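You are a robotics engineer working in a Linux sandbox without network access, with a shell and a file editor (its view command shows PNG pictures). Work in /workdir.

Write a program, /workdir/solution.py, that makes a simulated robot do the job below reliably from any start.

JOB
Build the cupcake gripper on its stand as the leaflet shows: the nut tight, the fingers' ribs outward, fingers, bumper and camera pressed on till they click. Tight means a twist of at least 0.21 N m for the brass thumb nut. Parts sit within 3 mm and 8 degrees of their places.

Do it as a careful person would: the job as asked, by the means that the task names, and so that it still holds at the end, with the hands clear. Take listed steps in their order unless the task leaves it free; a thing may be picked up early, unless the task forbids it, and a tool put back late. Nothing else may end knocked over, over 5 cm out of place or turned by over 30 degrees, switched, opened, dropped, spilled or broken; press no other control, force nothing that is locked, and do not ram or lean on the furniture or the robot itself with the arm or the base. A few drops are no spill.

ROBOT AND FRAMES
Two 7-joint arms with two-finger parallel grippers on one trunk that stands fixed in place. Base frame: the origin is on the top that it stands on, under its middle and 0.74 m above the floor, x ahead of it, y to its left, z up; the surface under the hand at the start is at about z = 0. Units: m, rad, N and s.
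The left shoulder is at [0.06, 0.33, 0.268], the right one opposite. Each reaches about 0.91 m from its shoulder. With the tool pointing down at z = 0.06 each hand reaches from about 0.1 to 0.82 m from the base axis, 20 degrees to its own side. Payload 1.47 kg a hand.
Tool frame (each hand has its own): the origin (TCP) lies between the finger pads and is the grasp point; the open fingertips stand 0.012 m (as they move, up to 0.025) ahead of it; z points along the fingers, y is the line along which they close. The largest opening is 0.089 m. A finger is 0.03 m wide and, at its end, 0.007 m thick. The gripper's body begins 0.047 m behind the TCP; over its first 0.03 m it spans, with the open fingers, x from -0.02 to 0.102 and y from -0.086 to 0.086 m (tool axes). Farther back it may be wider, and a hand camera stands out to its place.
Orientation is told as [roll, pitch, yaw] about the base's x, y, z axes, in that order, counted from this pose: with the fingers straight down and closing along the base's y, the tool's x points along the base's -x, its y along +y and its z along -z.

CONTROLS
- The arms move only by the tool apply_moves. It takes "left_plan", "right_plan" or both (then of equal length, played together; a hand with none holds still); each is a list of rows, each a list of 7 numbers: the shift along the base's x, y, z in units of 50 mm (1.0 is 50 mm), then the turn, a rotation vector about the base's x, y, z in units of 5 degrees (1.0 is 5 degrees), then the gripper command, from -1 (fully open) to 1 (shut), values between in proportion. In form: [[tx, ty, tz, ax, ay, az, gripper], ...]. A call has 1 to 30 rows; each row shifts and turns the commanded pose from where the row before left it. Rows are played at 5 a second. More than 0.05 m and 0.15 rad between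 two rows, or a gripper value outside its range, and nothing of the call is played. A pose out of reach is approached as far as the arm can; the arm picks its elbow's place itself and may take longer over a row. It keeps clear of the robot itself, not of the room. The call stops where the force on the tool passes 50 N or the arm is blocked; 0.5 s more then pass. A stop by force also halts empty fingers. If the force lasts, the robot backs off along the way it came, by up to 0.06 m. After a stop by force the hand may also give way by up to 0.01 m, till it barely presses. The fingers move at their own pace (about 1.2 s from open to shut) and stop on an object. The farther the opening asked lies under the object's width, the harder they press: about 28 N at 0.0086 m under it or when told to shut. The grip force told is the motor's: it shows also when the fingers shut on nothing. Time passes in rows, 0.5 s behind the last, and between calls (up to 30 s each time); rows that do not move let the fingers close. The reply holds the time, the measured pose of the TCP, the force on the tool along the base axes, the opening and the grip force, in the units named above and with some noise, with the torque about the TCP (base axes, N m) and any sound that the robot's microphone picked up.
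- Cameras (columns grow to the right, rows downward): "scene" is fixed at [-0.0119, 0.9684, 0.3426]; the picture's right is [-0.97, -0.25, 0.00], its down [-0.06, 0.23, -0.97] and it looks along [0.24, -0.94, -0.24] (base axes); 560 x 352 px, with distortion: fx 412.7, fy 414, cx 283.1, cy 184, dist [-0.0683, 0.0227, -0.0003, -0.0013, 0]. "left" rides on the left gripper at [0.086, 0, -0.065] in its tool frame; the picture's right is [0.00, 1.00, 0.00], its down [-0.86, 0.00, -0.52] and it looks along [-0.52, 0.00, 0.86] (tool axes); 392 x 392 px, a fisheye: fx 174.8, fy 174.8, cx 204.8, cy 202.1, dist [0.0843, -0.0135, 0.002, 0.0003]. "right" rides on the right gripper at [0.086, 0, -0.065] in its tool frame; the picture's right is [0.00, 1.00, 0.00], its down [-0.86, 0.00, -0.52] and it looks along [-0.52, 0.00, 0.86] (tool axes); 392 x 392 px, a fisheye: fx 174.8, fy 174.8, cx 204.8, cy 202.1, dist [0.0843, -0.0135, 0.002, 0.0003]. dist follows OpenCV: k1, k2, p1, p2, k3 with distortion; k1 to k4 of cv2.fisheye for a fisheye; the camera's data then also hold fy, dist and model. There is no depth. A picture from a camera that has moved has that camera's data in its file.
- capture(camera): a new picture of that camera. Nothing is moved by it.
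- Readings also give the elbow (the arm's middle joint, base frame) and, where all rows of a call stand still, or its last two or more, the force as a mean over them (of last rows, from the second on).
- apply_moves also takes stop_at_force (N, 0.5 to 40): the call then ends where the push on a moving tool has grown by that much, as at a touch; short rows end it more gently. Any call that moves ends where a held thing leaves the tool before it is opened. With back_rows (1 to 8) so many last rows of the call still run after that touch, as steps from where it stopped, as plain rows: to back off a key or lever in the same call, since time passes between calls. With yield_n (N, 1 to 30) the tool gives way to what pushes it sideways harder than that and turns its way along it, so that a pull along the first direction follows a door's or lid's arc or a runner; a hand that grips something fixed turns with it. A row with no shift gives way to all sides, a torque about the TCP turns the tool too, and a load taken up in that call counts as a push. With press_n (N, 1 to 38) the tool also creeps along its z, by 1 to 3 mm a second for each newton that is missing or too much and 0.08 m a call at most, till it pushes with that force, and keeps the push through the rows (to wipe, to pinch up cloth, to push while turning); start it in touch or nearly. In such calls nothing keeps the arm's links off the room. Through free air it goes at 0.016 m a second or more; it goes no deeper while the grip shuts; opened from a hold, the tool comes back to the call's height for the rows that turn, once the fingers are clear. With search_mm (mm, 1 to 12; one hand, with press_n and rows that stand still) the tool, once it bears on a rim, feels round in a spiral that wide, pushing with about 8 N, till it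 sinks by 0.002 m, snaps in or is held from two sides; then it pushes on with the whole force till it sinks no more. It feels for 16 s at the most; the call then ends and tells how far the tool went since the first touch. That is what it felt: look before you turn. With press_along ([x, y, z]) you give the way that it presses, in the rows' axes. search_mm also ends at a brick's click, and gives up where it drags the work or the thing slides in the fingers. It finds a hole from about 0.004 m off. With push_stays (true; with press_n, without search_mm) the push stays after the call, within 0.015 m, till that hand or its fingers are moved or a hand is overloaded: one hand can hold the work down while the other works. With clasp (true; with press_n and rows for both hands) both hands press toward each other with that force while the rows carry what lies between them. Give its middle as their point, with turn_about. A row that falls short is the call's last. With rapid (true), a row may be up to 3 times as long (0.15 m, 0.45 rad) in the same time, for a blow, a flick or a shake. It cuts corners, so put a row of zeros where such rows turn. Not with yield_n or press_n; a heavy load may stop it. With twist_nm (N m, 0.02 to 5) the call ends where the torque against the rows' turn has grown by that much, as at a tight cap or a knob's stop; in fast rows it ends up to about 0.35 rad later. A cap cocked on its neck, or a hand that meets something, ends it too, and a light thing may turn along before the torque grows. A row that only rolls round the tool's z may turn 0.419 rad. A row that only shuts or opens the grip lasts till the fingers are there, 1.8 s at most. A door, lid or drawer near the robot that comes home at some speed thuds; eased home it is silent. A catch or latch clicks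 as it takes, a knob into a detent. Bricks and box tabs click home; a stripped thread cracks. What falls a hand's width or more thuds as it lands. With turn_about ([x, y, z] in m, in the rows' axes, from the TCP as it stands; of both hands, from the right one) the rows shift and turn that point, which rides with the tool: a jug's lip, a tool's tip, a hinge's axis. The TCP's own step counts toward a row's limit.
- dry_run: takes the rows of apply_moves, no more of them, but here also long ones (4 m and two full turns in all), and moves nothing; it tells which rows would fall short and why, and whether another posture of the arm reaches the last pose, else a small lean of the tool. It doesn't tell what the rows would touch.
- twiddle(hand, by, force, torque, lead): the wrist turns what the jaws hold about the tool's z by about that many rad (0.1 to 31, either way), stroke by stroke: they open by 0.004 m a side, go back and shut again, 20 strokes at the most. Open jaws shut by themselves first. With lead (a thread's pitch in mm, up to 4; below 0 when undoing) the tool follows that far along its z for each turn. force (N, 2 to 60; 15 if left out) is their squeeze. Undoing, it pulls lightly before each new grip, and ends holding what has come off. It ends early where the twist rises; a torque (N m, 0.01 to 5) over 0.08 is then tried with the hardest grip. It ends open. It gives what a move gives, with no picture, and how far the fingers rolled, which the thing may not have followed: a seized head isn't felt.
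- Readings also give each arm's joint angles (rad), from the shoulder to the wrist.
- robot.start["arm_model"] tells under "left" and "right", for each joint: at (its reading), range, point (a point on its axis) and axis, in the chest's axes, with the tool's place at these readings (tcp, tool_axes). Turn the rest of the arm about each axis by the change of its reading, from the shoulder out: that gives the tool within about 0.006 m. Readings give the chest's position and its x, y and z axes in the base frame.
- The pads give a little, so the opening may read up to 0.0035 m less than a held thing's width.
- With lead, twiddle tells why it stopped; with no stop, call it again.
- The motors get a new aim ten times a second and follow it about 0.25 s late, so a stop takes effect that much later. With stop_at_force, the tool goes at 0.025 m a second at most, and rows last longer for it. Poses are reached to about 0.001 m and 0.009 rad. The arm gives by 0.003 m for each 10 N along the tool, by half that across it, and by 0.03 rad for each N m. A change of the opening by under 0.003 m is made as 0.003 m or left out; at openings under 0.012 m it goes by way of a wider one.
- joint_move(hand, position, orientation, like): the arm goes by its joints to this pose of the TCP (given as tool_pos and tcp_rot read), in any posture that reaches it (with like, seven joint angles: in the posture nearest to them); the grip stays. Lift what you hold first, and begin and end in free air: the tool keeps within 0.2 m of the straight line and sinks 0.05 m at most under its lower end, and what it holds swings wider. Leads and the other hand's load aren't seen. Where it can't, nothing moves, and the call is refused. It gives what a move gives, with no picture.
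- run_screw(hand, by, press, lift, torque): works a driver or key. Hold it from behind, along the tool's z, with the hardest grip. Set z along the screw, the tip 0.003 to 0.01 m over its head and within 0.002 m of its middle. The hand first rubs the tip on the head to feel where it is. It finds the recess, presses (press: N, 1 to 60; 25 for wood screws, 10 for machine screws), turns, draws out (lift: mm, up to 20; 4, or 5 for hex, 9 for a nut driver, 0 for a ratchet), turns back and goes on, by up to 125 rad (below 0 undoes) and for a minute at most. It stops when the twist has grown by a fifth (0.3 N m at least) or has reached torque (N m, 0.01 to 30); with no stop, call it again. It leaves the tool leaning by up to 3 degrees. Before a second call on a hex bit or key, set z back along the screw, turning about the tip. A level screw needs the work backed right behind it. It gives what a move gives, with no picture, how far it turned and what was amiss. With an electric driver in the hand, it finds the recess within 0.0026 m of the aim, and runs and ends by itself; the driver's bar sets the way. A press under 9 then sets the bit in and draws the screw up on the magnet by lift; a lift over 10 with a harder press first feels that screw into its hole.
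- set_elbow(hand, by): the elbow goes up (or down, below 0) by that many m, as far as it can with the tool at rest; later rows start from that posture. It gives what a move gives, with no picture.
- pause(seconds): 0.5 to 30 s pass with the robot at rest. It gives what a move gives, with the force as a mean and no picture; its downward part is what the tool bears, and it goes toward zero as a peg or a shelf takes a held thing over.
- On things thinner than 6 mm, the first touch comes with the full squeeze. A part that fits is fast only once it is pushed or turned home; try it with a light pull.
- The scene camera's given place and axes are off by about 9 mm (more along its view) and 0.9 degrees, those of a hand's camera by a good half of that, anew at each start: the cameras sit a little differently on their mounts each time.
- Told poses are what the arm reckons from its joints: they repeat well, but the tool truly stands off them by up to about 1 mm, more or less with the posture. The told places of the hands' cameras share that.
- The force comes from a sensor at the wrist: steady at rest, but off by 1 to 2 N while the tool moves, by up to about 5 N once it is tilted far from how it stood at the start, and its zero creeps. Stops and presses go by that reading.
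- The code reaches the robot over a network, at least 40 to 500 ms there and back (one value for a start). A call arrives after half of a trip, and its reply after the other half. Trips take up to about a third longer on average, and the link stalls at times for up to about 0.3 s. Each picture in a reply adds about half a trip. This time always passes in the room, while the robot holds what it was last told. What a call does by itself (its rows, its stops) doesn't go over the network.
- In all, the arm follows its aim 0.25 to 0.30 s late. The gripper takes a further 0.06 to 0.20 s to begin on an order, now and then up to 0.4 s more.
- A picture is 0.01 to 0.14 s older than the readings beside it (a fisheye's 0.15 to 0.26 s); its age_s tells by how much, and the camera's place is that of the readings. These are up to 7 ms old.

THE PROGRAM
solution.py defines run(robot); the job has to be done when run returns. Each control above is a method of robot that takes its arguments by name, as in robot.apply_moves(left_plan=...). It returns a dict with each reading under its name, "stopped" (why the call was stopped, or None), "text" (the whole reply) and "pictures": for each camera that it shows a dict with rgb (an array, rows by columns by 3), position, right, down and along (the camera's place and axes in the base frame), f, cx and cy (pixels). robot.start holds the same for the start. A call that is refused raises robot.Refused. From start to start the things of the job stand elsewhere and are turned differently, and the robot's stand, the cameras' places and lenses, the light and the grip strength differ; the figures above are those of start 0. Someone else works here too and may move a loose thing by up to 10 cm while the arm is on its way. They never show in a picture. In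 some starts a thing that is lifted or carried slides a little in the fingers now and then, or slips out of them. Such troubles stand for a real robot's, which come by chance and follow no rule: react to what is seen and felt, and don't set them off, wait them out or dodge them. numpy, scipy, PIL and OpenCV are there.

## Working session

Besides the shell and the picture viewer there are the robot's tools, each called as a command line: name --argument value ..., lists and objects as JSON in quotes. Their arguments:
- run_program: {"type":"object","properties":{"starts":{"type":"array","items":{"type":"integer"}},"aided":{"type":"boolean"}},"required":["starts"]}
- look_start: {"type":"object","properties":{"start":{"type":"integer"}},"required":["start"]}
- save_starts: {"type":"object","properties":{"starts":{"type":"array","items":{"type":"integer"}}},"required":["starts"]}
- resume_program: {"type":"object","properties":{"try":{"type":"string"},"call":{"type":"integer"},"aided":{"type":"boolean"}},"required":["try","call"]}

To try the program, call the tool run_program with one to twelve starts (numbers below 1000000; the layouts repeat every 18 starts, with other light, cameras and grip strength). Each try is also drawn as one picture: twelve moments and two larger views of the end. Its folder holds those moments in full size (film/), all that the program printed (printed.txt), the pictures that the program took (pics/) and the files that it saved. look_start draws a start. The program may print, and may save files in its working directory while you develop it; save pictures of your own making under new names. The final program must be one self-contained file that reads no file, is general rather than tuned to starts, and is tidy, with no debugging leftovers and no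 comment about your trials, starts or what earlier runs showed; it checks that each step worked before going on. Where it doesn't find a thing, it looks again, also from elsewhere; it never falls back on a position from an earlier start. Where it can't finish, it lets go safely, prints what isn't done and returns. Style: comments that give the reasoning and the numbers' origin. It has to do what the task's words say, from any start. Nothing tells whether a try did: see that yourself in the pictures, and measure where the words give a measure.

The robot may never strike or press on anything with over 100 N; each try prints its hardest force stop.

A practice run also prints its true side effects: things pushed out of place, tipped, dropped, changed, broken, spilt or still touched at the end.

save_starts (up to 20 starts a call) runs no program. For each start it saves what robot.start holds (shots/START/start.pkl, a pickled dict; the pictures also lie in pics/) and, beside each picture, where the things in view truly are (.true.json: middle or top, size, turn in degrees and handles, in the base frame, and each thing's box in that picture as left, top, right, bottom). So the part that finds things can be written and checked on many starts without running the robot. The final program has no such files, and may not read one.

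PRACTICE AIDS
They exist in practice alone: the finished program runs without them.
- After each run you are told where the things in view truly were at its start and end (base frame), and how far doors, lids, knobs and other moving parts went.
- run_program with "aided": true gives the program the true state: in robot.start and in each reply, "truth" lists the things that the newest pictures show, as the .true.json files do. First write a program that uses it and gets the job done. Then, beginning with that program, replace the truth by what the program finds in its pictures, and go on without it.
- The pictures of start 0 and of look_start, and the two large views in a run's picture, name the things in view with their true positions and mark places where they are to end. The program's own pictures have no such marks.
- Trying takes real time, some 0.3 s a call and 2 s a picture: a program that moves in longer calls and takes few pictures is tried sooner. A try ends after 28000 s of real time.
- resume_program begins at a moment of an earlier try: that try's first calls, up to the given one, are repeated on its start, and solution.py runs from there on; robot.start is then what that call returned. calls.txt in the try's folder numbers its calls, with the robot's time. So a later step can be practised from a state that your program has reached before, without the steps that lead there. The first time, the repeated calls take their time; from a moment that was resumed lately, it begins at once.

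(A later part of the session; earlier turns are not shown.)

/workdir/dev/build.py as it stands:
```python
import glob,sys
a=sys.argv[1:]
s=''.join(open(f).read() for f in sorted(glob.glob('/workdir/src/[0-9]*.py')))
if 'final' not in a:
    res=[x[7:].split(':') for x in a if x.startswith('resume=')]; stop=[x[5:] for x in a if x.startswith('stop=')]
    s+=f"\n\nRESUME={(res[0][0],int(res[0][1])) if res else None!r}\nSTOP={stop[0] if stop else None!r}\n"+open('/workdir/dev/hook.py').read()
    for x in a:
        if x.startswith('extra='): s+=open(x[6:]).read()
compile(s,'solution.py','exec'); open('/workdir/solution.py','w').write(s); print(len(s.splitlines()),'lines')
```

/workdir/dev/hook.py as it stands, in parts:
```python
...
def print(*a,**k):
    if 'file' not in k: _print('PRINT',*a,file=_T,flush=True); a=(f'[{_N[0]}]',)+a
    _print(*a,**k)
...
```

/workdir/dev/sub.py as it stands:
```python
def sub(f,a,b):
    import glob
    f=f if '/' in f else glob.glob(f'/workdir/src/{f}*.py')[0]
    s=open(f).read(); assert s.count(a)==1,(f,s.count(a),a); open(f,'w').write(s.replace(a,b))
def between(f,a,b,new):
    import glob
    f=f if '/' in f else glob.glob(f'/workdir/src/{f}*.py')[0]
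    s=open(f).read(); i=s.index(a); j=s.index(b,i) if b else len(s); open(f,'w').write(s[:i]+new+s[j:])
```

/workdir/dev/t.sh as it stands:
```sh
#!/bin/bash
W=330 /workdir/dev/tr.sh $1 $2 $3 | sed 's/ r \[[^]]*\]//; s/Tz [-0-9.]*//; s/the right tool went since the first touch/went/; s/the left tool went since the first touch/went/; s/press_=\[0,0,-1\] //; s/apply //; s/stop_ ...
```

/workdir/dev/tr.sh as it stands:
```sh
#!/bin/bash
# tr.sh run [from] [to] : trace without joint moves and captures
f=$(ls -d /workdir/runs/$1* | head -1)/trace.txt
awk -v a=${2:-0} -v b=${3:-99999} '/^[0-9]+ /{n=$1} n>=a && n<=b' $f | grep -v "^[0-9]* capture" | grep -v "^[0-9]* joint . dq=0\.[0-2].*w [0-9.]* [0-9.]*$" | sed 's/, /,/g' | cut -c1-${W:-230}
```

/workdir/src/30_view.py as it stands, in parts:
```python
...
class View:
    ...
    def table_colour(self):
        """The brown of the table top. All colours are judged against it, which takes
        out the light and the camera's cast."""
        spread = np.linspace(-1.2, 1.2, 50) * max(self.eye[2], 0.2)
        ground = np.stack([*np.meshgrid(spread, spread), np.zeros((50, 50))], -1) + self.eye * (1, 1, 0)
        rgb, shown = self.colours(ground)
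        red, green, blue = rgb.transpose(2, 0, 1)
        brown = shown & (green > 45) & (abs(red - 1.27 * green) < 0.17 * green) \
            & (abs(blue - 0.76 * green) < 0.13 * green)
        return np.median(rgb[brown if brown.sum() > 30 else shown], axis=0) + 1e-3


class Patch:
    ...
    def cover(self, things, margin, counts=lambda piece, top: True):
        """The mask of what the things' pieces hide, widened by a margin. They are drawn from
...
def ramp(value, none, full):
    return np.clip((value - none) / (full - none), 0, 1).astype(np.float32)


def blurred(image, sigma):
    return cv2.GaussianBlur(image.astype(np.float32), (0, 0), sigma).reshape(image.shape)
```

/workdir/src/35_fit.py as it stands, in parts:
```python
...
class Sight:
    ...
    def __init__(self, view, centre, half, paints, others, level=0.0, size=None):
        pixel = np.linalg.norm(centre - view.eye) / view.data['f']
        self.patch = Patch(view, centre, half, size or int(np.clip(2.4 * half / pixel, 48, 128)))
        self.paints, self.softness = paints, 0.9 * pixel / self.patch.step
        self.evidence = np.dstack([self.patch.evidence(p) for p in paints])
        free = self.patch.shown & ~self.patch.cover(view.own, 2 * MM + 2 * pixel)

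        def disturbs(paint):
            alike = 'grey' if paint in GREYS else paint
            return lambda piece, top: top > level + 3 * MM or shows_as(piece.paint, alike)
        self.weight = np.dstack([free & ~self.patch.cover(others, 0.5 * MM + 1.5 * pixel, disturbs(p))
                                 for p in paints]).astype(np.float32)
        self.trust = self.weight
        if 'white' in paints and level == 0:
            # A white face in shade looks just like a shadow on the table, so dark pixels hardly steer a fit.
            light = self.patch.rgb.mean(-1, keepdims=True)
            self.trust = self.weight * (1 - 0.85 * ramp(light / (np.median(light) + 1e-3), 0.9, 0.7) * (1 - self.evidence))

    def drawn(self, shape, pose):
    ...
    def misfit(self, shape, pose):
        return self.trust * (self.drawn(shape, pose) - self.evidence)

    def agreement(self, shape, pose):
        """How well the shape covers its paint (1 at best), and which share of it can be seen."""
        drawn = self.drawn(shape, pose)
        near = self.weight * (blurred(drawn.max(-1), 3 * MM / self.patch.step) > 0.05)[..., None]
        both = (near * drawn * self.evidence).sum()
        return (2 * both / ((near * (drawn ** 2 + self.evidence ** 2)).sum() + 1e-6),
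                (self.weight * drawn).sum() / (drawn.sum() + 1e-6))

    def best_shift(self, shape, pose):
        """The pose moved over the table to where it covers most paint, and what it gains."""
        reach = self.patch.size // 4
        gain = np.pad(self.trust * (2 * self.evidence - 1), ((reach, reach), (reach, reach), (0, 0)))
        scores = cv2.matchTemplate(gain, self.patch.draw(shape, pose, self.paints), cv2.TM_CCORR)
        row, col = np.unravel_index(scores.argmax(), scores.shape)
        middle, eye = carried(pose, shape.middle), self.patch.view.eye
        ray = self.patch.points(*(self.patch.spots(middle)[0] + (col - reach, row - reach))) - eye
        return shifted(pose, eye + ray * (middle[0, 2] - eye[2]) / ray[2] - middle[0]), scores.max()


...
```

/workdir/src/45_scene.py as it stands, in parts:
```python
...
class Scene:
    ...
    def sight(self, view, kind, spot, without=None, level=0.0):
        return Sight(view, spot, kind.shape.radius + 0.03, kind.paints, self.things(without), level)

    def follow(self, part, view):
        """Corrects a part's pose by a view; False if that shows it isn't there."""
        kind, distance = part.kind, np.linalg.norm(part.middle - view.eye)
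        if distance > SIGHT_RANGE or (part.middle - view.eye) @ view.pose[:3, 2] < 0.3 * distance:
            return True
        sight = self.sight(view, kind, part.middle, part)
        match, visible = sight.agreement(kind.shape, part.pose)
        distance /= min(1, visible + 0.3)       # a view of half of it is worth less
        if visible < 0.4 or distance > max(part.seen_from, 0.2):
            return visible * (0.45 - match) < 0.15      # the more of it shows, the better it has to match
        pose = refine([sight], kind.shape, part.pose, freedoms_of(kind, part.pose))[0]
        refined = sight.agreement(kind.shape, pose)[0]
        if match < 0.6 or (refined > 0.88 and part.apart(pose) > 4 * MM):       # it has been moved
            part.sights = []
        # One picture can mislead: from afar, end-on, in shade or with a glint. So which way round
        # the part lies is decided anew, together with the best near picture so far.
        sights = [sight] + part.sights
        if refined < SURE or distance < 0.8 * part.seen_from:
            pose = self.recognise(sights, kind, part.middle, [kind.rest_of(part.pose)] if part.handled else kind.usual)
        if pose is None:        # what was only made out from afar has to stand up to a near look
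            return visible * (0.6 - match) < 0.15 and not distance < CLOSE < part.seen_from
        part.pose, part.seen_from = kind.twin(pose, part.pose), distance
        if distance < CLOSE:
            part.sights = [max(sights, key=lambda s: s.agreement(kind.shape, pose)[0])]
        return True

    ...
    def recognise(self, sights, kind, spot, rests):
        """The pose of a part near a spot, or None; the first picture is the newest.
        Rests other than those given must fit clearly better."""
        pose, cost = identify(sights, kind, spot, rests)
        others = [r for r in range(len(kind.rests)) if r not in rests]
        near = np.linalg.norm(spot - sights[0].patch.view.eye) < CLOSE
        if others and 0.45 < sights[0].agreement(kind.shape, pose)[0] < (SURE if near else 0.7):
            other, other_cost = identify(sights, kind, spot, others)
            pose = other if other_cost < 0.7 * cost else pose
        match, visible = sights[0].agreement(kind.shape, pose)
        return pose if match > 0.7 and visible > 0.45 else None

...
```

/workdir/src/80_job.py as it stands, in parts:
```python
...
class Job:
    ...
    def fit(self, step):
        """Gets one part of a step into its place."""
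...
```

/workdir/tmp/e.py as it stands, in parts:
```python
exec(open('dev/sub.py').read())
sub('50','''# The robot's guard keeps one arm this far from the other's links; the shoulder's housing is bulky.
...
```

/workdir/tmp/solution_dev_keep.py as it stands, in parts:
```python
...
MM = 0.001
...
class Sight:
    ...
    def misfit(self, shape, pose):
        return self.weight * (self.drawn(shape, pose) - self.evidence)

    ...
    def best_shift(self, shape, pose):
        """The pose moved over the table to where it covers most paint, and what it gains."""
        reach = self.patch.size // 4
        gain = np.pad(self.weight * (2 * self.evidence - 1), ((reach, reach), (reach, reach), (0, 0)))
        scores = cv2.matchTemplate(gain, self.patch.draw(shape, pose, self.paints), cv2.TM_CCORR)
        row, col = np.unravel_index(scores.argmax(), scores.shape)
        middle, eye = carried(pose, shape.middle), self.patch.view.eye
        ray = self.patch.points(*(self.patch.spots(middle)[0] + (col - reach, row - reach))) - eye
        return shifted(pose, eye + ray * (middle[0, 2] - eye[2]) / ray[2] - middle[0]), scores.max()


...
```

```bash
cd /workdir && export OMP_NUM_THREADS=1 && cat src/70_body.py | sed -n 1,30p; grep -n "def view" -A22 src/70_body.py; cat > tmp/tc3.py <<'E'
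import pickle,numpy as np
O=sum([pickle.load(open(f'tmp/tc{h}.pkl','rb')) for h in(0,1)],[])
ch=lambda c:np.log((np.array(c)[...,[0,2]]+1)/(np.array(c)[...,[1]]+1))
def est(rgb,usual,widths):
    rgb=rgb[rgb[:,1]>45]; c=ch(rgb); centre=usual; sel=np.ones(len(rgb),bool)
    for w in widths:
        s=np.linalg.norm(c-centre,axis=1)<w
        if s.sum()<30: break
        sel=s; centre=np.median(c[s],0)
    return np.median(rgb[sel],0)
U=np.log([1.22,0.785])
def rep(name,E):
    err=np.array([np.linalg.norm(ch(o['ref'])-ch(e)) for o,e in zip(O,E)]); le=np.array([abs(np.log(o['ref'].mean()/e.mean())) for o,e in zip(O,E)])
    print(name,np.percentile(err,[50,90,99,100]).round(3),(err>0.08).sum(),'light',np.percentile(le,[50,90,99,100]).round(2))
rep('old',[o['est'] for o in O])
for W in [(0.15,),(0.15,0.1),(0.15,0.1,0.07),(0.13,0.1,0.1),(0.17,0.12,0.08,0.08),(0.12,0.08,0.08,0.08)]:
    E=[est(o['rgb'],U,W) for o in O]; rep(W,E)
    cal={}
    for o,e in zip(O,E):
        if o['n']<46: cal.setdefault((o['run'],o['hand']),[]).append(ch(e))
    for W2 in [(0.07,),(0.1,),(0.07,0.07)]:
        rep(('   cal',W2),[est(o['rgb'],np.median(cal.get((o['run'],o['hand']),[U]),0),W2) for o in O])
E
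python3 tmp/tc3.py
```

```text
# --------------------------------------------------------------------------
# The robot's calls, in frames
# --------------------------------------------------------------------------

class Body:
    """Each arm's told poses are off by about 1 mm; `bias` brings both into one frame at the stand."""

    def __init__(self, robot):
        self.robot, self.reading = robot, robot.start
        self.arms = {hand: Arm(robot.start, hand) for hand in HANDS}
        self.asked = dict.fromkeys(HANDS, OPEN)     # the openings last asked for
        self.correction = dict.fromkeys(HANDS, np.eye(4))
        self.bias = dict.fromkeys(HANDS, np.zeros(3))
        self.clicked = False

    def call(self, name, **arguments):
        self.reading = getattr(self.robot, name)(**arguments)
        self.clicked |= any(line.startswith('heard') and ('snap' in line or 'click' in line)
                            for line in self.reading['text'].splitlines())
        return self.reading['stopped']

    def tool(self, hand):
        rot = Rotation.from_euler('xyz', self.reading[hand + '_tcp_rot']).as_matrix() @ FINGERS_DOWN
        return frame(rot, self.reading[hand + '_tool_pos'] - self.bias[hand])

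    def joints(self, hand):
        return np.array(self.reading[hand + '_joint angles'])

94:    def view(self, hand, picture=None):
95-        """A new picture of a hand's camera (or one of this moment), with the robot's own parts marked."""
96-        view = View(picture or self.robot.capture(camera=hand)['pictures'][hand])
97-        view.hand = hand
98-        for side in HANDS:
99-            view.own += gripper_things(self.tool(side), self.width(side), BARE_PALM if side == hand else PALM)
100-            view.own += [Thing(LINK_BALL, frame(pos=p)) for p in self.arms[side].links(self.joints(side))[1][0, :-2]]
101-        return self.corrected(view)
102-
103-    def corrected(self, view):
104-        view.pose = shifted(view.told @ self.correction[view.hand], -self.bias[view.hand])
105-        return view
old [0.009 0.034 0.168 0.217] 26 light [0.03 0.08 0.2  0.39]
(0.15,) [0.008 0.025 0.056 0.13 ] 3 light [0.03 0.08 0.17 0.34]
('   cal', (0.07,)) [0.009 0.027 0.064 0.083] 1 light [0.03 0.09 0.18 0.27]
('   cal', (0.1,)) [0.008 0.021 0.052 0.074] 0 light [0.03 0.08 0.16 0.23]
('   cal', (0.07, 0.07)) [0.008 0.024 0.063 0.084] 1 light [0.03 0.08 0.18 0.27]
(0.15, 0.1) [0.008 0.02  0.05  0.114] 2 light [0.03 0.08 0.15 0.24]
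('   cal', (0.07,)) [0.01  0.027 0.067 0.084] 5 light [0.03 0.09 0.19 0.26]
('   cal', (0.1,)) [0.008 0.022 0.055 0.079] 0 light [0.03 0.08 0.16 0.22]
('   cal', (0.07, 0.07)) [0.008 0.024 0.066 0.086] 3 light [0.03 0.08 0.18 0.27]
(0.15, 0.1, 0.07) [0.008 0.021 0.053 0.11 ] 3 light [0.03 0.07 0.16 0.28]
('   cal', (0.07,)) [0.01  0.028 0.067 0.085] 5 light [0.04 0.09 0.19 0.27]
('   cal', (0.1,)) [0.008 0.022 0.058 0.08 ] 1 light [0.03 0.08 0.16 0.23]
('   cal', (0.07, 0.07)) [0.008 0.024 0.065 0.087] 3 light [0.03 0.08 0.18 0.27]
(0.13, 0.1, 0.1) [0.008 0.02  0.054 0.198] 2 light [0.03 0.08 0.16 0.4 ]
('   cal', (0.07,)) [0.01  0.028 0.068 0.088] 7 light [0.04 0.09 0.2  0.26]
('   cal', (0.1,)) [0.008 0.022 0.057 0.082] 1 light [0.03 0.08 0.16 0.22]
('   cal', (0.07, 0.07)) [0.008 0.024 0.064 0.091] 3 light [0.03 0.08 0.18 0.27]
(0.17, 0.12, 0.08, 0.08) [0.008 0.02  0.054 0.11 ] 3 light [0.03 0.07 0.16 0.27]
('   cal', (0.07,)) [0.01  0.028 0.07  0.085] 6 light [0.04 0.09 0.19 0.26]
('   cal', (0.1,)) [0.008 0.022 0.058 0.08 ] 1 light [0.03 0.08 0.17 0.22]
('   cal', (0.07, 0.07)) [0.008 0.023 0.064 0.087] 3 light [0.03 0.08 0.18 0.27]
(0.12, 0.08, 0.08, 0.08) [0.008 0.021 0.068 0.177] 4 light [0.03 0.08 0.16 0.41]
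('   cal', (0.07,)) [0.01  0.028 0.071 0.093] 6 light [0.04 0.09 0.2  0.28]
('   cal', (0.1,)) [0.008 0.022 0.06  0.083] 1 light [0.03 0.08 0.17 0.23]
('   cal', (0.07, 0.07)) [0.008 0.024 0.064 0.093] 4 light [0.03 0.08 0.18 0.29]
```

```bash
cd /workdir && export OMP_NUM_THREADS=1 && python3 - <<'E'
exec(open('dev/sub.py').read())
sub('30','''        red, green, blue = rgb.transpose(2, 0, 1)
        brown = shown & (green > 45) & (abs(red - 1.27 * green) < 0.17 * green) \\
            & (abs(blue - 0.76 * green) < 0.13 * green)
        return np.median(rgb[brown if brown.sum() > 30 else shown], axis=0) + 1e-3
''','''        rgb = rgb[shown] + 1
        hues = np.log(rgb[:, ::2] / rgb[:, 1:2])
        # Its red is 1.22 and its blue 0.785 of its green, give or take 13 % for a camera's cast.
        usual, brown = np.log([1.22, 0.785]), slice(None)
        for width in (0.15, 0.1):
            near = (np.linalg.norm(hues - usual, axis=1) < width) & (rgb[:, 1] > 45)
            if near.sum() > 30:
                usual, brown = np.median(hues[near], axis=0), near
        return np.median(rgb[brown], axis=0)
''')
sub('35','''        self.trust = self.weight
        if 'white' in paints and level == 0:
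            # A white face in shade looks just like a shadow on the table, so dark pixels hardly steer a fit.
            light = self.patch.rgb.mean(-1, keepdims=True)
            self.trust = self.weight * (1 - 0.85 * ramp(light / (np.median(light) + 1e-3), 0.9, 0.7) * (1 - self.evidence))
''','''        self.weight = self.free
        if 'white' in paints and level == 0:
            # A white face in shade looks just like a shadow on the table, so dark pixels hardly count.
            light = self.patch.rgb.mean(-1, keepdims=True)
            self.weight = self.free * (1 - 0.85 * ramp(light / (np.median(light) + 1e-3), 0.9, 0.7) * (1 - self.evidence))
''')
sub('35','''        self.weight = np.dstack([free & ~self.patch.cover(others, 0.5 * MM + 1.5 * pixel, disturbs(p))
                                 for p in paints]).astype(np.float32)''','''        self.free = np.dstack([free & ~self.patch.cover(others, 0.5 * MM + 1.5 * pixel, disturbs(p))
                               for p in paints]).astype(np.float32)''')
sub('35',"return self.trust * (self.drawn","return self.weight * (self.drawn")
sub('35',"np.pad(self.trust * (2","np.pad(self.weight * (2")
sub('35','''    def agreement(self, shape, pose):
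        """How well the shape covers its paint (1 at best), and which share of it can be seen."""
        drawn = self.drawn(shape, pose)
        near = self.weight * (blurred(drawn.max(-1), 3 * MM / self.patch.step) > 0.05)[..., None]
        both = (near * drawn * self.evidence).sum()
        return (2 * both / ((near * (drawn ** 2 + self.evidence ** 2)).sum() + 1e-6),
                (self.weight * drawn).sum() / (drawn.sum() + 1e-6))
''','''    def agreement(self, shape, pose, strict=False):
        """How well the shape covers its paint (1 at best), and which share of it can be seen.
        If strict, dark pixels don't get the benefit of the doubt."""
        drawn, weight = self.drawn(shape, pose), self.free if strict else self.weight
        near = weight * (blurred(drawn.max(-1), 3 * MM / self.patch.step) > 0.05)[..., None]
        both = (near * drawn * self.evidence).sum()
        return (2 * both / ((near * (drawn ** 2 + self.evidence ** 2)).sum() + 1e-6),
                (weight * drawn).sum() / (drawn.sum() + 1e-6))
''')
sub('45',"refined = sight.agreement(kind.shape, pose)[0]","refined = sight.agreement(kind.shape, pose, strict=True)[0]")
sub('45',"if others and 0.45 < sights[0].agreement(kind.shape, pose)[0] <","if others and 0.45 < sights[0].agreement(kind.shape, pose, strict=True)[0] <")
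sub('45',"        match, visible = sights[0].agreement(kind.shape, pose)\n","        match, visible = sights[0].agreement(kind.shape, pose, strict=True)\n")
E
A="024_start43 024_start44 024_start47 024_start34 024_start35 024_start36 023_start40 023_start41 023_start42"; B="024_start45 024_start46 024_start37 024_start38 024_start39 023_start29 023_start30 023_start31 023_start33 023_start50"
(time python3 dev/replaytest.py $A) > tmp/oA 2>&1 & python3 dev/replaytest.py $B > tmp/oB 2>&1; wait; cat tmp/oA tmp/oB | grep -v "r1 d0.[0-9]* err 7.[2-5] ang 90"
```

```text
024_start43 525 finger@[309.8, 174.0, 12.0] y96 r1 d0.20 err 2.7 ang 118 True
024_start43 537 finger@[309.2, 174.0, 12.0] y96 r1 d0.15 err 2.4 ang 118 True
024_start43 673 camera@[584.8, 178.2, 21.5] y-30 r0 d0.17 err 4.2 ang 0 True
024_start47 861 finger@[201.1, -38.6, 11.2] y25 r2 d1.00 err 41.5 ang 168 False
024_start47 865 finger@[201.1, -38.6, 11.2] y25 r2 d1.00 err 41.5 ang 168 False
024_start47 869 finger@[201.1, -38.6, 11.2] y25 r2 d1.00 err 41.5 ang 168 False
024_start47 873 finger@[201.1, -38.6, 11.2] y25 r2 d1.00 err 41.5 ang 168 False
024_start47 877 finger@[213.3, -66.5, 38.5] y128 r0 d0.26 err 13.5 ang 120 True
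024_start47 897 finger@[287.8, -239.9, 38.5] y126 r0 d0.18 err 40.7 ang 119 True
024_start47 902 finger@[261.4, -254.8, 12.0] y-145 r1 d0.16 err 3.4 ang 117 True
024_start47 913 finger@[261.4, -255.3, 12.0] y-146 r1 d0.18 err 3.0 ang 118 True
024_start35 236 finger@[264.9, -209.7, 11.2] y65 r2 d0.19 err 4.1 ang 3 True
023_start41 50 mount@[376.9, 347.3, 19.0] y170 r0 d0.20 err 3.8 ang 14 True
hub 14 [1.  1.5 2. ]
mount 117 [1.2 7.3 7.4]
finger 184 [ 1.2  2.4 41.5]
disc 22 [0.6 1.8 2. ]
camera 55 [1.3 2.5 3.9]
nut 19 [0.9 2.  2.4]
bumper 27 [1.4 2.4 3.4]

real	1m35.089s
user	1m34.324s
sys	0m0.164s
024_start46 422 camera@[350.7, -57.7, 12.0] y77 r1 d0.19 err 9.8 ang 0 True
024_start46 604 camera@[581.8, 160.8, 21.5] y-90 r0 d0.17 err 4.6 ang 0 True
023_start31 385 camera@[234.3, -3.0, 12.0] y-95 r1 d0.22 err 6.6 ang 0 True
023_start50 263 mount@[381.0, -19.8, 11.8] y-50 r3 d0.20 err 7.3 ang 90 True
023_start50 267 mount@[381.0, -20.1, 11.8] y-49 r3 d0.17 err 7.3 ang 90 True
023_start50 281 mount@[381.4, 39.3, 11.8] y-59 r3 d0.17 err 7.4 ang 90 True
023_start50 292 mount@[381.8, 40.4, 11.7] y-62 r3 d0.18 err 7.3 ang 90 True
023_start50 295 mount@[382.0, 40.9, 11.8] y-62 r3 d0.18 err 7.3 ang 90 True
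hub 14 [1.2 2.6 2.7]
mount 129 [1.1 2.  7.3]
finger 198 [1.2 1.7 2.5]
disc 25 [0.8 1.3 1.4]
camera 59 [0.9 2.5 8. ]
nut 19 [0.9 1.4 2.2]
bumper 28 [1.1 1.7 2.5]
```

```bash
cd /workdir && W=260 dev/tr.sh 024_start46 276 300 | cut -c1-250; dev/t.sh 024_start44 170 225 | grep -v "^[0-9]* [lr] " | cut -c1-150 | head -24
```

```text
276 apply l stop_a=5 n=4 d=[-0.0,0.0,-31.7] g=1.0 p [568.0,-85.9,130.3] r [0.1,-0.1,88.6] F [-0.2,-0.4,-0.6] Tz -0.02 w 24.0 27.5
    HELD mount@[569.3,-82.6,108.1] y-91 r0 d0.00 tilt0  truth[-0.3,-0.4,-0.1] yaw-92.0 tilt0
278 apply l stop_a=4 n=10 d=[-0.1,-0.3,-22.1] g=1.0 p [568.3,-85.2,109.5] r [0.0,-0.1,88.6] F [0.4,1.6,2.4] Tz -0.01 w 24.0 27.9
279 apply l n=3 d=[0.0,0.0,0.0] g=0.11 p [567.6,-85.9,107.4] r [0.0,-0.1,88.6] F [-0.3,-0.3,-0.3] Tz -0.01 w 40.0 0.0
280 apply l n=5 d=[0.0,0.0,60.0] g=0.11 p [567.5,-86.1,167.6] r [0.0,-0.1,88.6] F [0.0,-0.2,-0.5] Tz -0.01 w 40.0 0.0
INSPECT True mount@[569.6,-83.0,87.0] y-91 r0 d0.17 [0.89 1.  ]  truth[-0.6,1.0,-0.0] yaw-91.0 tilt0 hub hub@[570.0,-40.7,73.5] y-1 r0 d0.17  truth[-0.0,0.7,0.5] yaw178.0 tilt0
STATE 281 disc
285 apply l n=3 d=[0.0,0.0,0.0] g=-0.35 p [231.1,-235.9,130.1] r [-24.8,-4.8,1.1] F [-0.3,0.1,-0.3] Tz 0.01 w 60.0 0.0
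    ~ disc@[190.2,-289.6,4.5] y0 r0 d0.20 by 3.7  truth[-0.2,-1.4,0.5] yaw53.0 tilt0
CHOSE disc@[190.2,-289.6,4.5] y0 r0 d0.20 left pinch5 lean0 open76 cost0.8/0.5 final=False goal[580.0,140.0,0.0] cpu39
288 joint_move REFUSED it found no way there; nothing moved left [ 0.19  -0.284  0.084] [ 1.36  0.68 -0.    1.49 -0.    0.97 -0.47]
289 apply l stop_a=15 n=30 d=[-198.8,-291.4,-170.8] g=-0.35 p [239.9,-259.8,118.1] r [-0.2,1.7,69.4] F [0.3,-0.1,-0.2] Tz 0.0 w 60.0 0.1
290 apply l stop_a=15 n=6 d=[-49.7,-24.3,-34.4] g=-0.35 p [196.6,-281.3,88.0] r [0.3,0.2,74.1] F [-0.2,0.0,0.0] Tz -0.01 w 60.0 0.1 stops so far: 1 stopped in row 5 (left hand): the arm was blocked (arm near the other arm)
PRINT Trying again: the left arm stopped on its way: stopped in row 5 (left hand): the arm was blocked (arm near the other arm); the commanded pose is now the measured one.
STATE 290 disc
CHOSE disc@[190.2,-289.6,4.5] y0 r0 d0.20 left pinch5 lean0 open76 cost1.4/0.7 final=False goal[580.0,140.0,0.0] cpu41
291 joint r dq=0.17 q=[-2.2,-0.1,-0.2,1.6,-0.0,1.7,2.0] p [-236.6,-627.0,415.3] r [3.2,1.3,-71.0] F [0.7,-0.7,-0.4] Tz -0.01 w 66.8 0.1 stops so far: 1
292 joint l dq=0.01 q=[0.6,0.0,0.1,1.8,-0.1,1.3,-0.4] p [444.5,27.2,304.9] r [-2.8,-1.6,115.0] F [-0.1,0.0,0.0] Tz -0.01 w 60.0 0.0 stops so far: 1
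293 joint l dq=0.01 q=[0.0,-0.6,-0.0,2.1,-0.0,1.7,-0.4] p [343.5,330.1,410.8] r [-0.2,0.5,155.7] F [0.3,0.1,-0.1] Tz -0.01 w 60.0 0.1 stops so far: 1
294 joint l dq=0.09 q=[0.6,0.0,0.1,1.8,-0.0,1.3,1.1] p [440.0,21.3,305.4] r [0.3,0.0,-154.6] F [0.1,-0.2,0.2] Tz 0.0 w 60.0 0.1 stops so far: 1
295 joint l dq=0.09 q=[1.3,0.6,0.0,1.5,-0.0,1.0,2.6] p [211.3,-271.0,98.5] r [-0.3,0.5,-108.6] F [-1.7,-0.4,-1.4] Tz 0.0 w 60.0 0.1 stops so far: 2 stopped (left hand): the arm was blocked (arm near the other arm)
PRINT Trying again: the left arm stopped on its way: stopped (left hand): the arm was blocked (arm near the other arm); the commanded pose is now the measured one.
STATE 295 disc
CHOSE disc@[190.2,-289.6,4.5] y0 r0 d0.20 left pinch0 lean10 open76 cost0.7/0.5 final=False goal[580.0,140.0,0.0] cpu44
296 joint r dq=0.17 q=[-2.2,-0.1,-0.2,1.6,-0.0,1.7,2.0] p [-236.4,-627.0,415.5] r [3.2,1.3,-71.5] F [0.5,-0.2,-0.5] Tz -0.01 w 66.8 0.0 stops so far: 2
297 joint l dq=0.02 q=[1.3,0.8,0.0,1.4,0.2,1.1,1.2] p [203.8,-289.6,85.6] r [0.0,-9.9,-179.9] F [0.5,0.1,0.3] Tz -0.01 w 60.0 0.0 stops so far: 2
298 apply l n=3 d=[0.0,0.0,0.0] g=-0.71 p [203.7,-289.7,85.6] r [0.0,-10.0,-179.9] F [0.4,0.0,0.3] Tz -0.01 w 76.0 0.0 stops so far: 2
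    ~ disc@[190.4,-290.0,4.5] y0 r0 d0.17 by 0.4  truth[-0.4,-1.0,0.5] yaw53.0 tilt0
300 apply l stop_a=5 n=5 d=[-8.5,-0.5,-47.0] g=-0.71 p [194.8,-290.6,38.8] r [0.0,-10.0,-179.9] F [0.4,-0.2,0.1] Tz 0.0 w 76.0 0.1 stops so far: 2
    ~ mount@[89.1,-120.2,19.0] y-72 r0 d0.21 by 57.7  truth[208.9,189.2,68.0] yaw-179.0 tilt0
    ~ disc@[178.0,-133.7,4.5] y0 r0 d0.19 by 0.8  truth[-0.0,-0.3,0.5] yaw-101.0 tilt0
PRINT Trying again: the mount is not where it was.
STATE 174 mount
CHOSE mount@[89.1,-120.2,19.0] y-72 r0 d0.21 left pinch0 lean0 open44 cost0.1/0.7 final=True goal[339.6,115.2,68.0] cpu39
    ~ mount@[87.7,-117.2,20.8] y111 r7 d0.22 by 52.2  truth[210.3,186.2,66.2] yaw-179.0 tilt0
    ~ disc@[178.5,-133.8,4.5] y0 r0 d0.19 by 0.5  truth[-0.5,-0.2,0.5] yaw-101.0 tilt0
PRINT Trying again: the mount is not where it was.
STATE 176 mount
CHOSE mount@[87.7,-117.2,20.8] y111 r7 d0.22 left pinch0 lean7 open44 cost1.0/0.9 final=False goal[398.6,262.4,0.0] cpu41
    ~ mount@[89.7,-120.9,20.1] y110 r2 d0.20 by 42.8  truth[208.3,189.9,66.9] yaw-179.0 tilt0
    ~ disc@[178.3,-133.4,4.5] y0 r0 d0.19 by 0.4  truth[-0.3,-0.6,0.5] yaw-101.0 tilt0
PRINT Trying again: the mount is not where it was.
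STATE 178 mount
CHOSE mount@[89.7,-120.9,20.1] y110 r2 d0.20 left pinch0 lean10 open44 cost1.9/0.6 final=False goal[392.8,247.5,32.9] cpu43
    HELD mount@[400.3,260.3,69.6] y-120 r2 d0.00 tilt140  truth[-19.3,-189.3,17.4] yaw1.0 tilt0
STATE 196 mount
CHOSE mount@[400.0,259.4,20.1] y-120 r2 d0.20 left pinch0 lean43 open44 cost1.2/0.4 final=False goal[433.5,400.0,7.2] cpu46
    HELD mount@[420.7,399.5,70.7] y-180 r7 d0.00 tilt53  truth[-270.7,68.5,-51.7] yaw101.0 tilt0
STATE 214 mount
CHOSE mount@[420.0,400.9,20.8] y180 r7 d0.20 left pinch0 lean27 open44 cost4.1/0.2 final=False goal[398.6,262.4,0.0] cpu48
    ~ mount@[409.8,397.2,20.8] y-158 r7 d0.19 by 17.5  truth[-259.8,70.8,-1.8] yaw101.0 tilt0
PRINT Trying again: the mount is not where it was.
STATE 219 mount
```

```bash
cd /workdir && cat src/50_arm.py; sed -n 30,93p src/70_body.py
```

```text
# --------------------------------------------------------------------------
# The arms: kinematics, and room to move
# --------------------------------------------------------------------------

FINGERS_DOWN = np.diag([-1.0, 1.0, -1.0])       # the tool's axes at roll, pitch and yaw 0
LIMIT_MARGIN = 0.15     # rad; nearer to a joint's end the arm swings its elbow about

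# Balls that cover the links, for each joint those that it carries: mm from the shoulder with all
# joints at 0, for the right arm. The left is its mirror image. Each link is cranked to one side.
LINKS = [[(0, 0, 0), (0, 40, 0)],
         [(0, 82, 0), (0, 84, 55), (0, 82, 110), (0, 40, 135), (0, 0, 140)],
         [(0, 0, 190), (12, 0, 240), (52, 8, 293), (52, -38, 293)],
         [(52, -85, 293), (15, -90, 333), (-22, -85, 368), (-25, -42, 380), (-25, 0, 380), (-25, 0, 432)],
         [(-25, 0, 485), (-25, -25, 530), (-25, -55, 580), (-25, -60, 635)],
         [(-25, 0, 635), (-63, 0, 640), (-101, 0, 635), (-101, 0, 685), (-101, 0, 732)]]
CARRIER = np.repeat(np.arange(6), [len(link) for link in LINKS])
LINK_RADII = np.where(CARRIER < 4, 52, 47) * MM
LINK_BALL = Shape(rod(55, (-50, 50), 'white', sides=8))     # as it is drawn
LINK_SPARE = 8 * MM     # the leaflet's place is known to about that
# The robot's own guard stops an arm 12 mm from a link, and a hand 78 mm from a column's axis.
GUARD = 14 * MM
GUARDED = [Thing(Shape(rod(75, (0, 330), 'white', sides=16)), column.pose) for column in ROBOT_BODY[1:]]


class Arm:
    """One arm as the chain of joint axes in robot.start. All methods take stacks of postures."""

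    def __init__(self, start, hand):
        model = start['arm_model'][hand]
        chest = frame(np.array(start['chest axes']).T, start['chest position'])
        self.at = np.array(model['at'])
        self.low, self.high = np.array(model['range']).T + [[LIMIT_MARGIN], [-LIMIT_MARGIN]]
        self.low[3] = 0.55      # the elbow is straight at 0.40
        self.low[5] = 0.2       # the wrist at 0; bent the other way, the camera comes near the forearm
        self.points = carried(chest, np.array(model['point']))
        self.axes = np.array([chest[:3, :3] @ unit(a) for a in model['axis']])
        self.tool = chest @ frame(np.array(model['tool_axes']).T, model['tcp'])
        self.crosses = np.array([np.cross(np.eye(3), a) for a in self.axes])
        self.shoulder = self.points[0]
        upright = self.shoulder + np.vstack(LINKS) * (MM, MM if hand == 'right' else -MM, MM)
        self.balls = np.array([carried(inverse(motion), ball[None])[0]
                               for motion, ball in zip(self.motions(np.zeros(7))[0, CARRIER], upright)])

    def motions(self, q):
        """How what each joint carries has moved from where it was at the start."""
        q = np.atleast_2d(q)
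        sines, versines = np.sin(q - self.at)[..., None, None], 1 - np.cos(q - self.at)[..., None, None]
        moved = np.tile(np.eye(4), (len(q), 7, 1, 1))
        moved[..., :3, :3] += sines * self.crosses + versines * (self.crosses @ self.crosses)
        moved[..., :3, 3] = self.points - (moved[..., :3, :3] @ self.points[..., None])[..., 0]
        for j in range(1, 7):
            moved[:, j] = moved[:, j - 1] @ moved[:, j]
        return moved

    def chain(self, q):
        """The tool's frames, and a point on each joint's axis and that axis."""
        moved = self.motions(q)
        points, axes = ((moved[..., :3, :3] @ v[..., None])[..., 0] for v in (self.points, self.axes))
        return moved[:, 6] @ self.tool, points + moved[..., :3, 3], axes

    def reach(self, target, q, rounds, swivel=None):
        """Least-norm steps toward a pose, as the robot's own controller takes them. With
        `swivel`, the spare freedom draws the third joint there. Gives postures and which are good."""
        q = np.array(q, float)
        for done in range(rounds):
            tool, points, axes = self.chain(q)
            error = np.hstack([target[:3, 3] - tool[:, :3, 3], 0.3 * Rotation.from_matrix(
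                target[:3, :3] @ tool[:, :3, :3].transpose(0, 2, 1)).as_rotvec()])
            jacobian = np.concatenate([np.cross(axes, tool[:, None, :3, 3] - points), 0.3 * axes], 2)
            step = np.zeros_like(q)
            if swivel is not None and done < rounds - 6:
                step[:, 2] = 0.5 * (swivel - q[:, 2])
            square = jacobian.transpose(0, 2, 1) @ jacobian + 1e-4 * np.eye(6)
            step += (jacobian @ np.linalg.solve(square, (error - (step[:, None] @ jacobian)[:, 0])[..., None]))[..., 0]
            q += step / np.maximum(1, abs(step).max(1, keepdims=True) / 0.4)
        if swivel is not None:
            q = wrap(q - (self.low + self.high) / 2) + (self.low + self.high) / 2
        return q, (np.linalg.norm(error, axis=1) < MM) & self.allows(q)

    def allows(self, q):
        return ((q > self.low) & (q < self.high)).all(-1)

    def azimuth(self, point):
        """The first joint's angle that faces a point."""
        return np.arctan2(point[1] - self.shoulder[1], point[0] - self.shoulder[0]) * np.sign(self.axes[0, 2])

    def postures(self, target):
        """Postures for a pose, the most natural first: elbow up, wrist straight, joints off their ends."""
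        wrist = target[:3, 3] - 0.247 * target[:3, 2]       # the wrist's axis lies 76 mm beside this
        if np.linalg.norm(wrist - self.shoulder) > 0.73:
            return np.zeros((0, 7))
        seeds = np.array([[self.azimuth(wrist), 0.1, swivel, 1.9, roll, 1.1, 0]
                          for swivel in (0, -0.7, 0.7, -1.4, 1.4) for roll in (0, -1.5, 1.5, 3)])
        tool = self.chain(seeds)[0]
        seeds[:, 6] = np.arctan2(tool[:, :3, 1] @ target[:3, 0], tool[:, :3, 0] @ target[:3, 0])
        seeds[:, 6] *= np.sign(self.axes[6] @ self.tool[:3, 2])
        q, good = self.reach(target, seeds, 30, swivel=seeds[:, 2])
        q = q[good][np.unique(q[good].round(1), axis=0, return_index=True)[1]]
        return q[np.argsort(self.strain(q))]

    def strain(self, q):
        room = np.minimum(q - self.low, self.high - q)
        return abs(q[..., 2]) + 0.5 * abs(q[..., 4]) + 0.1 * abs(q[..., 6]) + 3 * np.maximum(0, 0.4 - room).sum(-1)

    def follow(self, q, poses):
        """The postures that straight moves through these poses lead to from each of q,
        as [pose, q], and which of q get through."""
        trail, good = [], np.ones(len(q), bool)
        for pose in poses:
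            moved, fine = self.reach(pose, q, 5)
            good &= fine & (abs(moved - q).max(1) < 0.4)
            q = moved
            trail.append(q)
        return np.array(trail), good

    def links(self, q):
        """The tool's frames, and the middles of the balls that stand for the links."""
        moved = self.motions(q)
        carriers = moved[:, CARRIER]
        return moved[:, 6] @ self.tool, (carriers[..., :3, :3] @ self.balls[..., None])[..., 0] + carriers[..., :3, 3]


PALM_SKIN = PALM.skin(18 * MM)
JAW_SKINS = JAW.pieces[0].skin(6 * MM), JAW.pieces[1].skin(14 * MM)


def hand_points(opening):
    """Points on the gripper (tool frame) and their radii; the sparse ones have 3 mm to spare."""
    pads, links = (np.vstack([carried(jaw, skin) for jaw in jaw_frames(opening)]) for skin in JAW_SKINS)
    points = np.vstack([pads, links, PALM_SKIN])
    return points, np.where(np.arange(len(points)) < len(pads), 0, 3 * MM)


def gaps(points, radii, things, enough=0.04, table=True):
    """For each set of balls [set, ball], its least distance from the things and the table."""
    radii = np.broadcast_to(radii, points.shape[:2])
    least = np.minimum((points[..., 2] - radii).min(1) if table else np.full(len(points), enough), enough)
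    low, high, widest = points.min((0, 1)), points.max((0, 1)), radii.max()
    for thing in things:
        middle, reach = thing.middle, thing.shape.radius + enough
        if np.linalg.norm(middle - middle.clip(low, high)) < reach + widest:
            near = ((points - middle) ** 2).sum(-1) < (reach + radii) ** 2
            np.minimum.at(least, np.nonzero(near)[0], thing.distance(points[near]) - radii[near])
    return least


def ball_gaps(points, radii, others, other_radii):
    """The same against other balls [set, ball]."""
    squares = (points ** 2).sum(-1)[..., None] + (others ** 2).sum(-1)[:, None] - 2 * points @ others.transpose(0, 2, 1)
    return (np.sqrt(squares.clip(0)) - radii[:, None] - other_radii).min((1, 2))


def straight(a, b, step=0.01, angle=0.08):
    """Poses on the straight way from a to b, without a."""
    twist = rotation_between(a, b)
    shift = b[:3, 3] - a[:3, 3]
    count = max(1, int(np.ceil(max(np.linalg.norm(shift) / step, np.linalg.norm(twist) / angle) - 1e-6)))
    return [frame(turn(t * twist) @ a[:3, :3], a[:3, 3] + t * shift) for t in np.arange(1, count + 1) / count]


def through(poses, step=0.01):
    """Poses along a chain of straight ways, with its start."""
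    return np.array([poses[0]] + [p for a, b in zip(poses, poses[1:]) for p in straight(a, b, step)])


class Room:
    """What one arm, with its hand at an opening and perhaps a load, has to keep clear of."""

    def __init__(self, arm, things, opening, load=None, other_arm=None):
        self.arm, self.things, self.other_arm = arm, things, other_arm
        self.points, self.radii = hand_points(opening)
        self.hand, self.hand_radii = self.points[::2], self.radii[::2]
        if load is not None:
            self.points, self.radii = np.vstack([self.points, load]), np.r_[self.radii, np.zeros(len(load))]

    def hand_gaps(self, tools):
        return np.minimum(gaps(carried(tools, self.points), self.radii, self.things),
                          gaps(carried(tools, self.hand), self.hand_radii, GUARDED, table=False))

    def body_gaps(self, q):
        """The links against the things, and links and hand against the arms."""
        tool, balls = self.arm.links(q)
        hand, radii = carried(tool, self.hand), LINK_RADII + LINK_SPARE
        shoulder, inner, wrist = CARRIER < 2, CARRIER < 4, CARRIER == 5
        aside = [t for t in self.things if np.linalg.norm(t.pose[:2, 3] - self.arm.shoulder[:2]) > 0.02]
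        least = np.minimum.reduce([
            gaps(balls[:, ~shoulder], radii[~shoulder], self.things + GUARDED),
            gaps(balls[:, shoulder], radii[shoulder], aside),
            ball_gaps(hand, self.hand_radii, balls[:, inner], LINK_RADII[inner] + GUARD),
            ball_gaps(balls[:, wrist], radii[wrist], balls[:, shoulder], LINK_RADII[shoulder] + GUARD)])
        if self.other_arm is not None:
            others, other_radii = self.other_arm
            least = np.minimum(least, ball_gaps(np.hstack([balls, hand]), np.r_[radii, self.hand_radii],
                                                others[None], other_radii))
        return least

    def allows(self, q, ends):
        """Which postures keep the hand 30 mm clear, and the links 5 mm. Over one of the `ends`
        (tool, hand's gap, links' gap) that has less, it need only get better by 1 mm for each
        5 mm that the hand goes aside; a turn counts by what it moves 0.1 m away."""
        tools, for_hand, for_links = self.arm.chain(q)[0], 0.03, 5 * MM
        for end, hand_gap, body_gap in ends:
            aside = np.linalg.norm(tools[:, :2, 3] - end[:2, 3], axis=1) \
                + 0.1 * Rotation.from_matrix(tools[:, :3, :3] @ end[:3, :3].T).magnitude()
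            for_hand = np.minimum(for_hand, hand_gap - 2 * MM + aside / 5)
            for_links = np.minimum(for_links, body_gap - 2 * MM + aside / 5)
        return (self.hand_gaps(tools) > for_hand) & (self.body_gaps(q) > for_links)

    def is_free(self, a, b, ends):
        """Whether the straight way in joint space is allowed. Most bad ways fail on a coarse first pass."""
        q = np.linspace(a, b, int(abs(b - a).max() / 0.025) + 5)
        return self.allows(q[2::5], ends).all() and self.allows(q, ends).all()

    def stops(self, q, goal, directions):
        """Postures for a way that begins or ends at q: along straight lines from there, and
        drawn in toward a high posture."""
        tool, stops = self.arm.chain(q)[0][0], []
        for direction in directions:
            trail, _ = self.arm.follow([q], [shifted(tool, far * direction) for far in np.arange(1, 13) * 0.02])
            stops += list(trail[2::3, 0])
        for first, last in ((q[0], q[6]), (q[0], goal[6]), (0.0, q[6])):
            high = np.array([first, *HIGH_POSTURE, last])
            stops += [high, (q + high) / 2]
        return [stop for stop in stops if self.arm.allows(stop)]

    def ends(self, *postures):
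        q = np.array(postures)
        tools = self.arm.chain(q)[0]
        return list(zip(tools, self.hand_gaps(tools), self.body_gaps(q)))

    def route(self, start, goal):
        """Postures from start to goal between which the joints can move straight, or None.
        If rising won't get the hand out of a tight spot, it may slant off to any side."""
        ends = self.ends(start, goal)
        for directions in ([EZ], [EZ] + [turn(a * EZ) @ unit((2, 0, 1)) for a in np.arange(0, 360, 45) * DEG]):
            stops = np.array(self.stops(start, goal, directions) + self.stops(goal, goal, directions))
            way = self.shortest(np.vstack([start, goal, stops[self.allows(stops, ends)]]), ends)
            if way is not None:
                return way
        return None

    def way_out(self, start):
        """Postures that lead out of a tight spot. Each step is the best of 80 small random ones:
        the roomiest, and the nearest to the high posture."""
        way, ends, chance = [start], self.ends(start), np.random.default_rng()
        high = np.array([0, *HIGH_POSTURE, start[6]])
        for _ in range(60):
            trials = way[-1] + chance.normal(0, 0.03, (80, 7)) * (1, 1, 1, 1, 2, 2, 2)
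            trials = trials[self.arm.allows(trials) & self.allows(trials, ends)]
            if len(trials):
                room = self.hand_gaps(self.arm.chain(trials)[0]) + self.body_gaps(trials)
                best = trials[np.argmax(room - 0.1 * np.linalg.norm(trials - high, axis=1))]
                if len(way) > 1 and self.is_free(way[-2], best, ends):
                    way[-1] = best
                elif self.is_free(way[-1], best, ends):
                    way.append(best)
        return way

    def shortest(self, nodes, ends):
        """The shortest free way from the first posture to the second by way of the others.
        A leg is only checked when a shortest way wants it."""
        lengths = np.linalg.norm((nodes[:, None] - nodes) * (1, 1, 0.7, 0.7, 0.4, 0.4, 0.25), axis=2) + 0.15
        checked = set()
        for _ in range(400):
            before = dijkstra(lengths, indices=0, return_predecessors=True)[1]
            if before[1] < 0:
                return None
            way = [1]
            while way[0]:
                way.insert(0, before[way[0]])
            for i, j in zip(way, way[1:]):
                if (i, j) not in checked and not self.is_free(nodes[i], nodes[j], ends):
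                    lengths[i, j] = lengths[j, i] = np.inf
                    break
                checked.add((i, j))
            else:
                return nodes[way]
        return None


# Joints 2 to 6 with the fingers down, 0.4 m up: drawn in to 0.3 m from the shoulder, and
# 0.42 m out, where the elbow doesn't stand back toward the other arm.
HIGH_POSTURE = [-0.6, 0, 2.05, 0, 1.69]
IDLE_POSTURE = [-0.1, 0, 1.6, 0, 1.7]

    def width(self, hand):
        return self.reading[hand + '_width']

    def squeeze(self, hand):
        return self.reading[hand + '_grasp_force']

    def off(self, hand, pose):
        """How far the tool is from a pose, a turn counting by what it moves 0.06 m away."""
        tool = self.tool(hand)
        return max(np.linalg.norm(tool[:3, 3] - pose[:3, 3]), 0.06 * np.linalg.norm(rotation_between(tool, pose)))

    def play(self, hand, twists, **options):
        """Plays rows of (shift, turn) in m and rad; gives why it stopped early, or None."""
        grip = float(np.clip(1 - 2 * self.asked[hand] / OPEN, -1, 1))
        rows = [[*map(float, twist / np.repeat([0.05, 5 * DEG], 3)), grip] for twist in twists]
        for first in range(0, len(rows), 30):
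            stopped = self.call('apply_moves', **{hand + '_plan': rows[first:first + 30]}, **options)
            if stopped:
                return stopped
        return None

    def move(self, hand, *poses, step=0.015, **options):
        """Straight moves from pose to pose. A last row at rest lets the arm, which lags by 0.3 s, catch up."""
        way = through([self.tool(hand), *poses], step)
        twists = [np.r_[b[:3, 3] - a[:3, 3], rotation_between(a, b)] for a, b in zip(way, way[1:])]
        return self.play(hand, twists + [np.zeros(6)], **options)

    def settle(self, hand, pose, **options):
        """A move ends up to 1.5 mm off; one or two more bring that to about 0.5 mm."""
        for _ in range(3):
            stopped = self.move(hand, pose, **options)
            if stopped or self.off(hand, pose) < 0.6 * MM:
                break
        return stopped

    def set_jaws(self, hand, opening):
        if opening != self.asked[hand]:
            self.asked[hand] = opening
            self.play(hand, np.zeros((3, 6)))

    def swing(self, hand, posture):
        """Moves the joints to a posture, in legs so short that the robot takes each straight.
        Gives why it stopped early, or None."""
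        start = self.joints(hand)
        for q in np.linspace(start, posture, int(abs(posture - start)[:6].max() / 0.9) + 2)[1:]:
            tools = self.arms[hand].chain(np.linspace(self.joints(hand), q, 9)[1:])[0]
            angles = Rotation.from_matrix(tools[-1, :3, :3] @ FINGERS_DOWN).as_euler('xyz')
            try:
                stopped = self.call('joint_move', hand=hand, position=(tools[-1, :3, 3] + self.bias[hand]).tolist(),
                                    orientation=angles.tolist(), like=q.tolist())
            except self.robot.Refused:
                # Moves by the joints are refused with wide margins: lead the tool along the same way.
                stopped = self.move(hand, *tools, stop_at_force=15) or (self.off(hand, tools[-1]) > 0.01 and 'it fell short')
            if stopped:
                return stopped
        return None

    def balls(self, hand, posture):
        """An arm with its open hand as balls that the other must keep out of: (middles, radii)."""
        tool, balls = self.arms[hand].links(posture)
        points = carried(tool[0], hand_points(OPEN)[0][::6])
        return np.vstack([balls[0], points]), np.r_[LINK_RADII, np.full(len(points), 25 * MM)] + GUARD
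```

```bash
cd /workdir && python3 dev/build.py && wc -l solution.py && cat dev/sum.sh
```

```text
2232 lines
2232 solution.py
#!/bin/bash
for d in /workdir/runs/$1*; do echo "== $(basename $d) $(grep -c 'search=' $d/trace.txt) searches; $(grep -c 'out of reach\|REFUSED' $d/trace.txt) short"; cut -c1-${W:-150} $d/printed.txt | sed 's/Trying again: //' | tr '\n' ' '; echo; done
```

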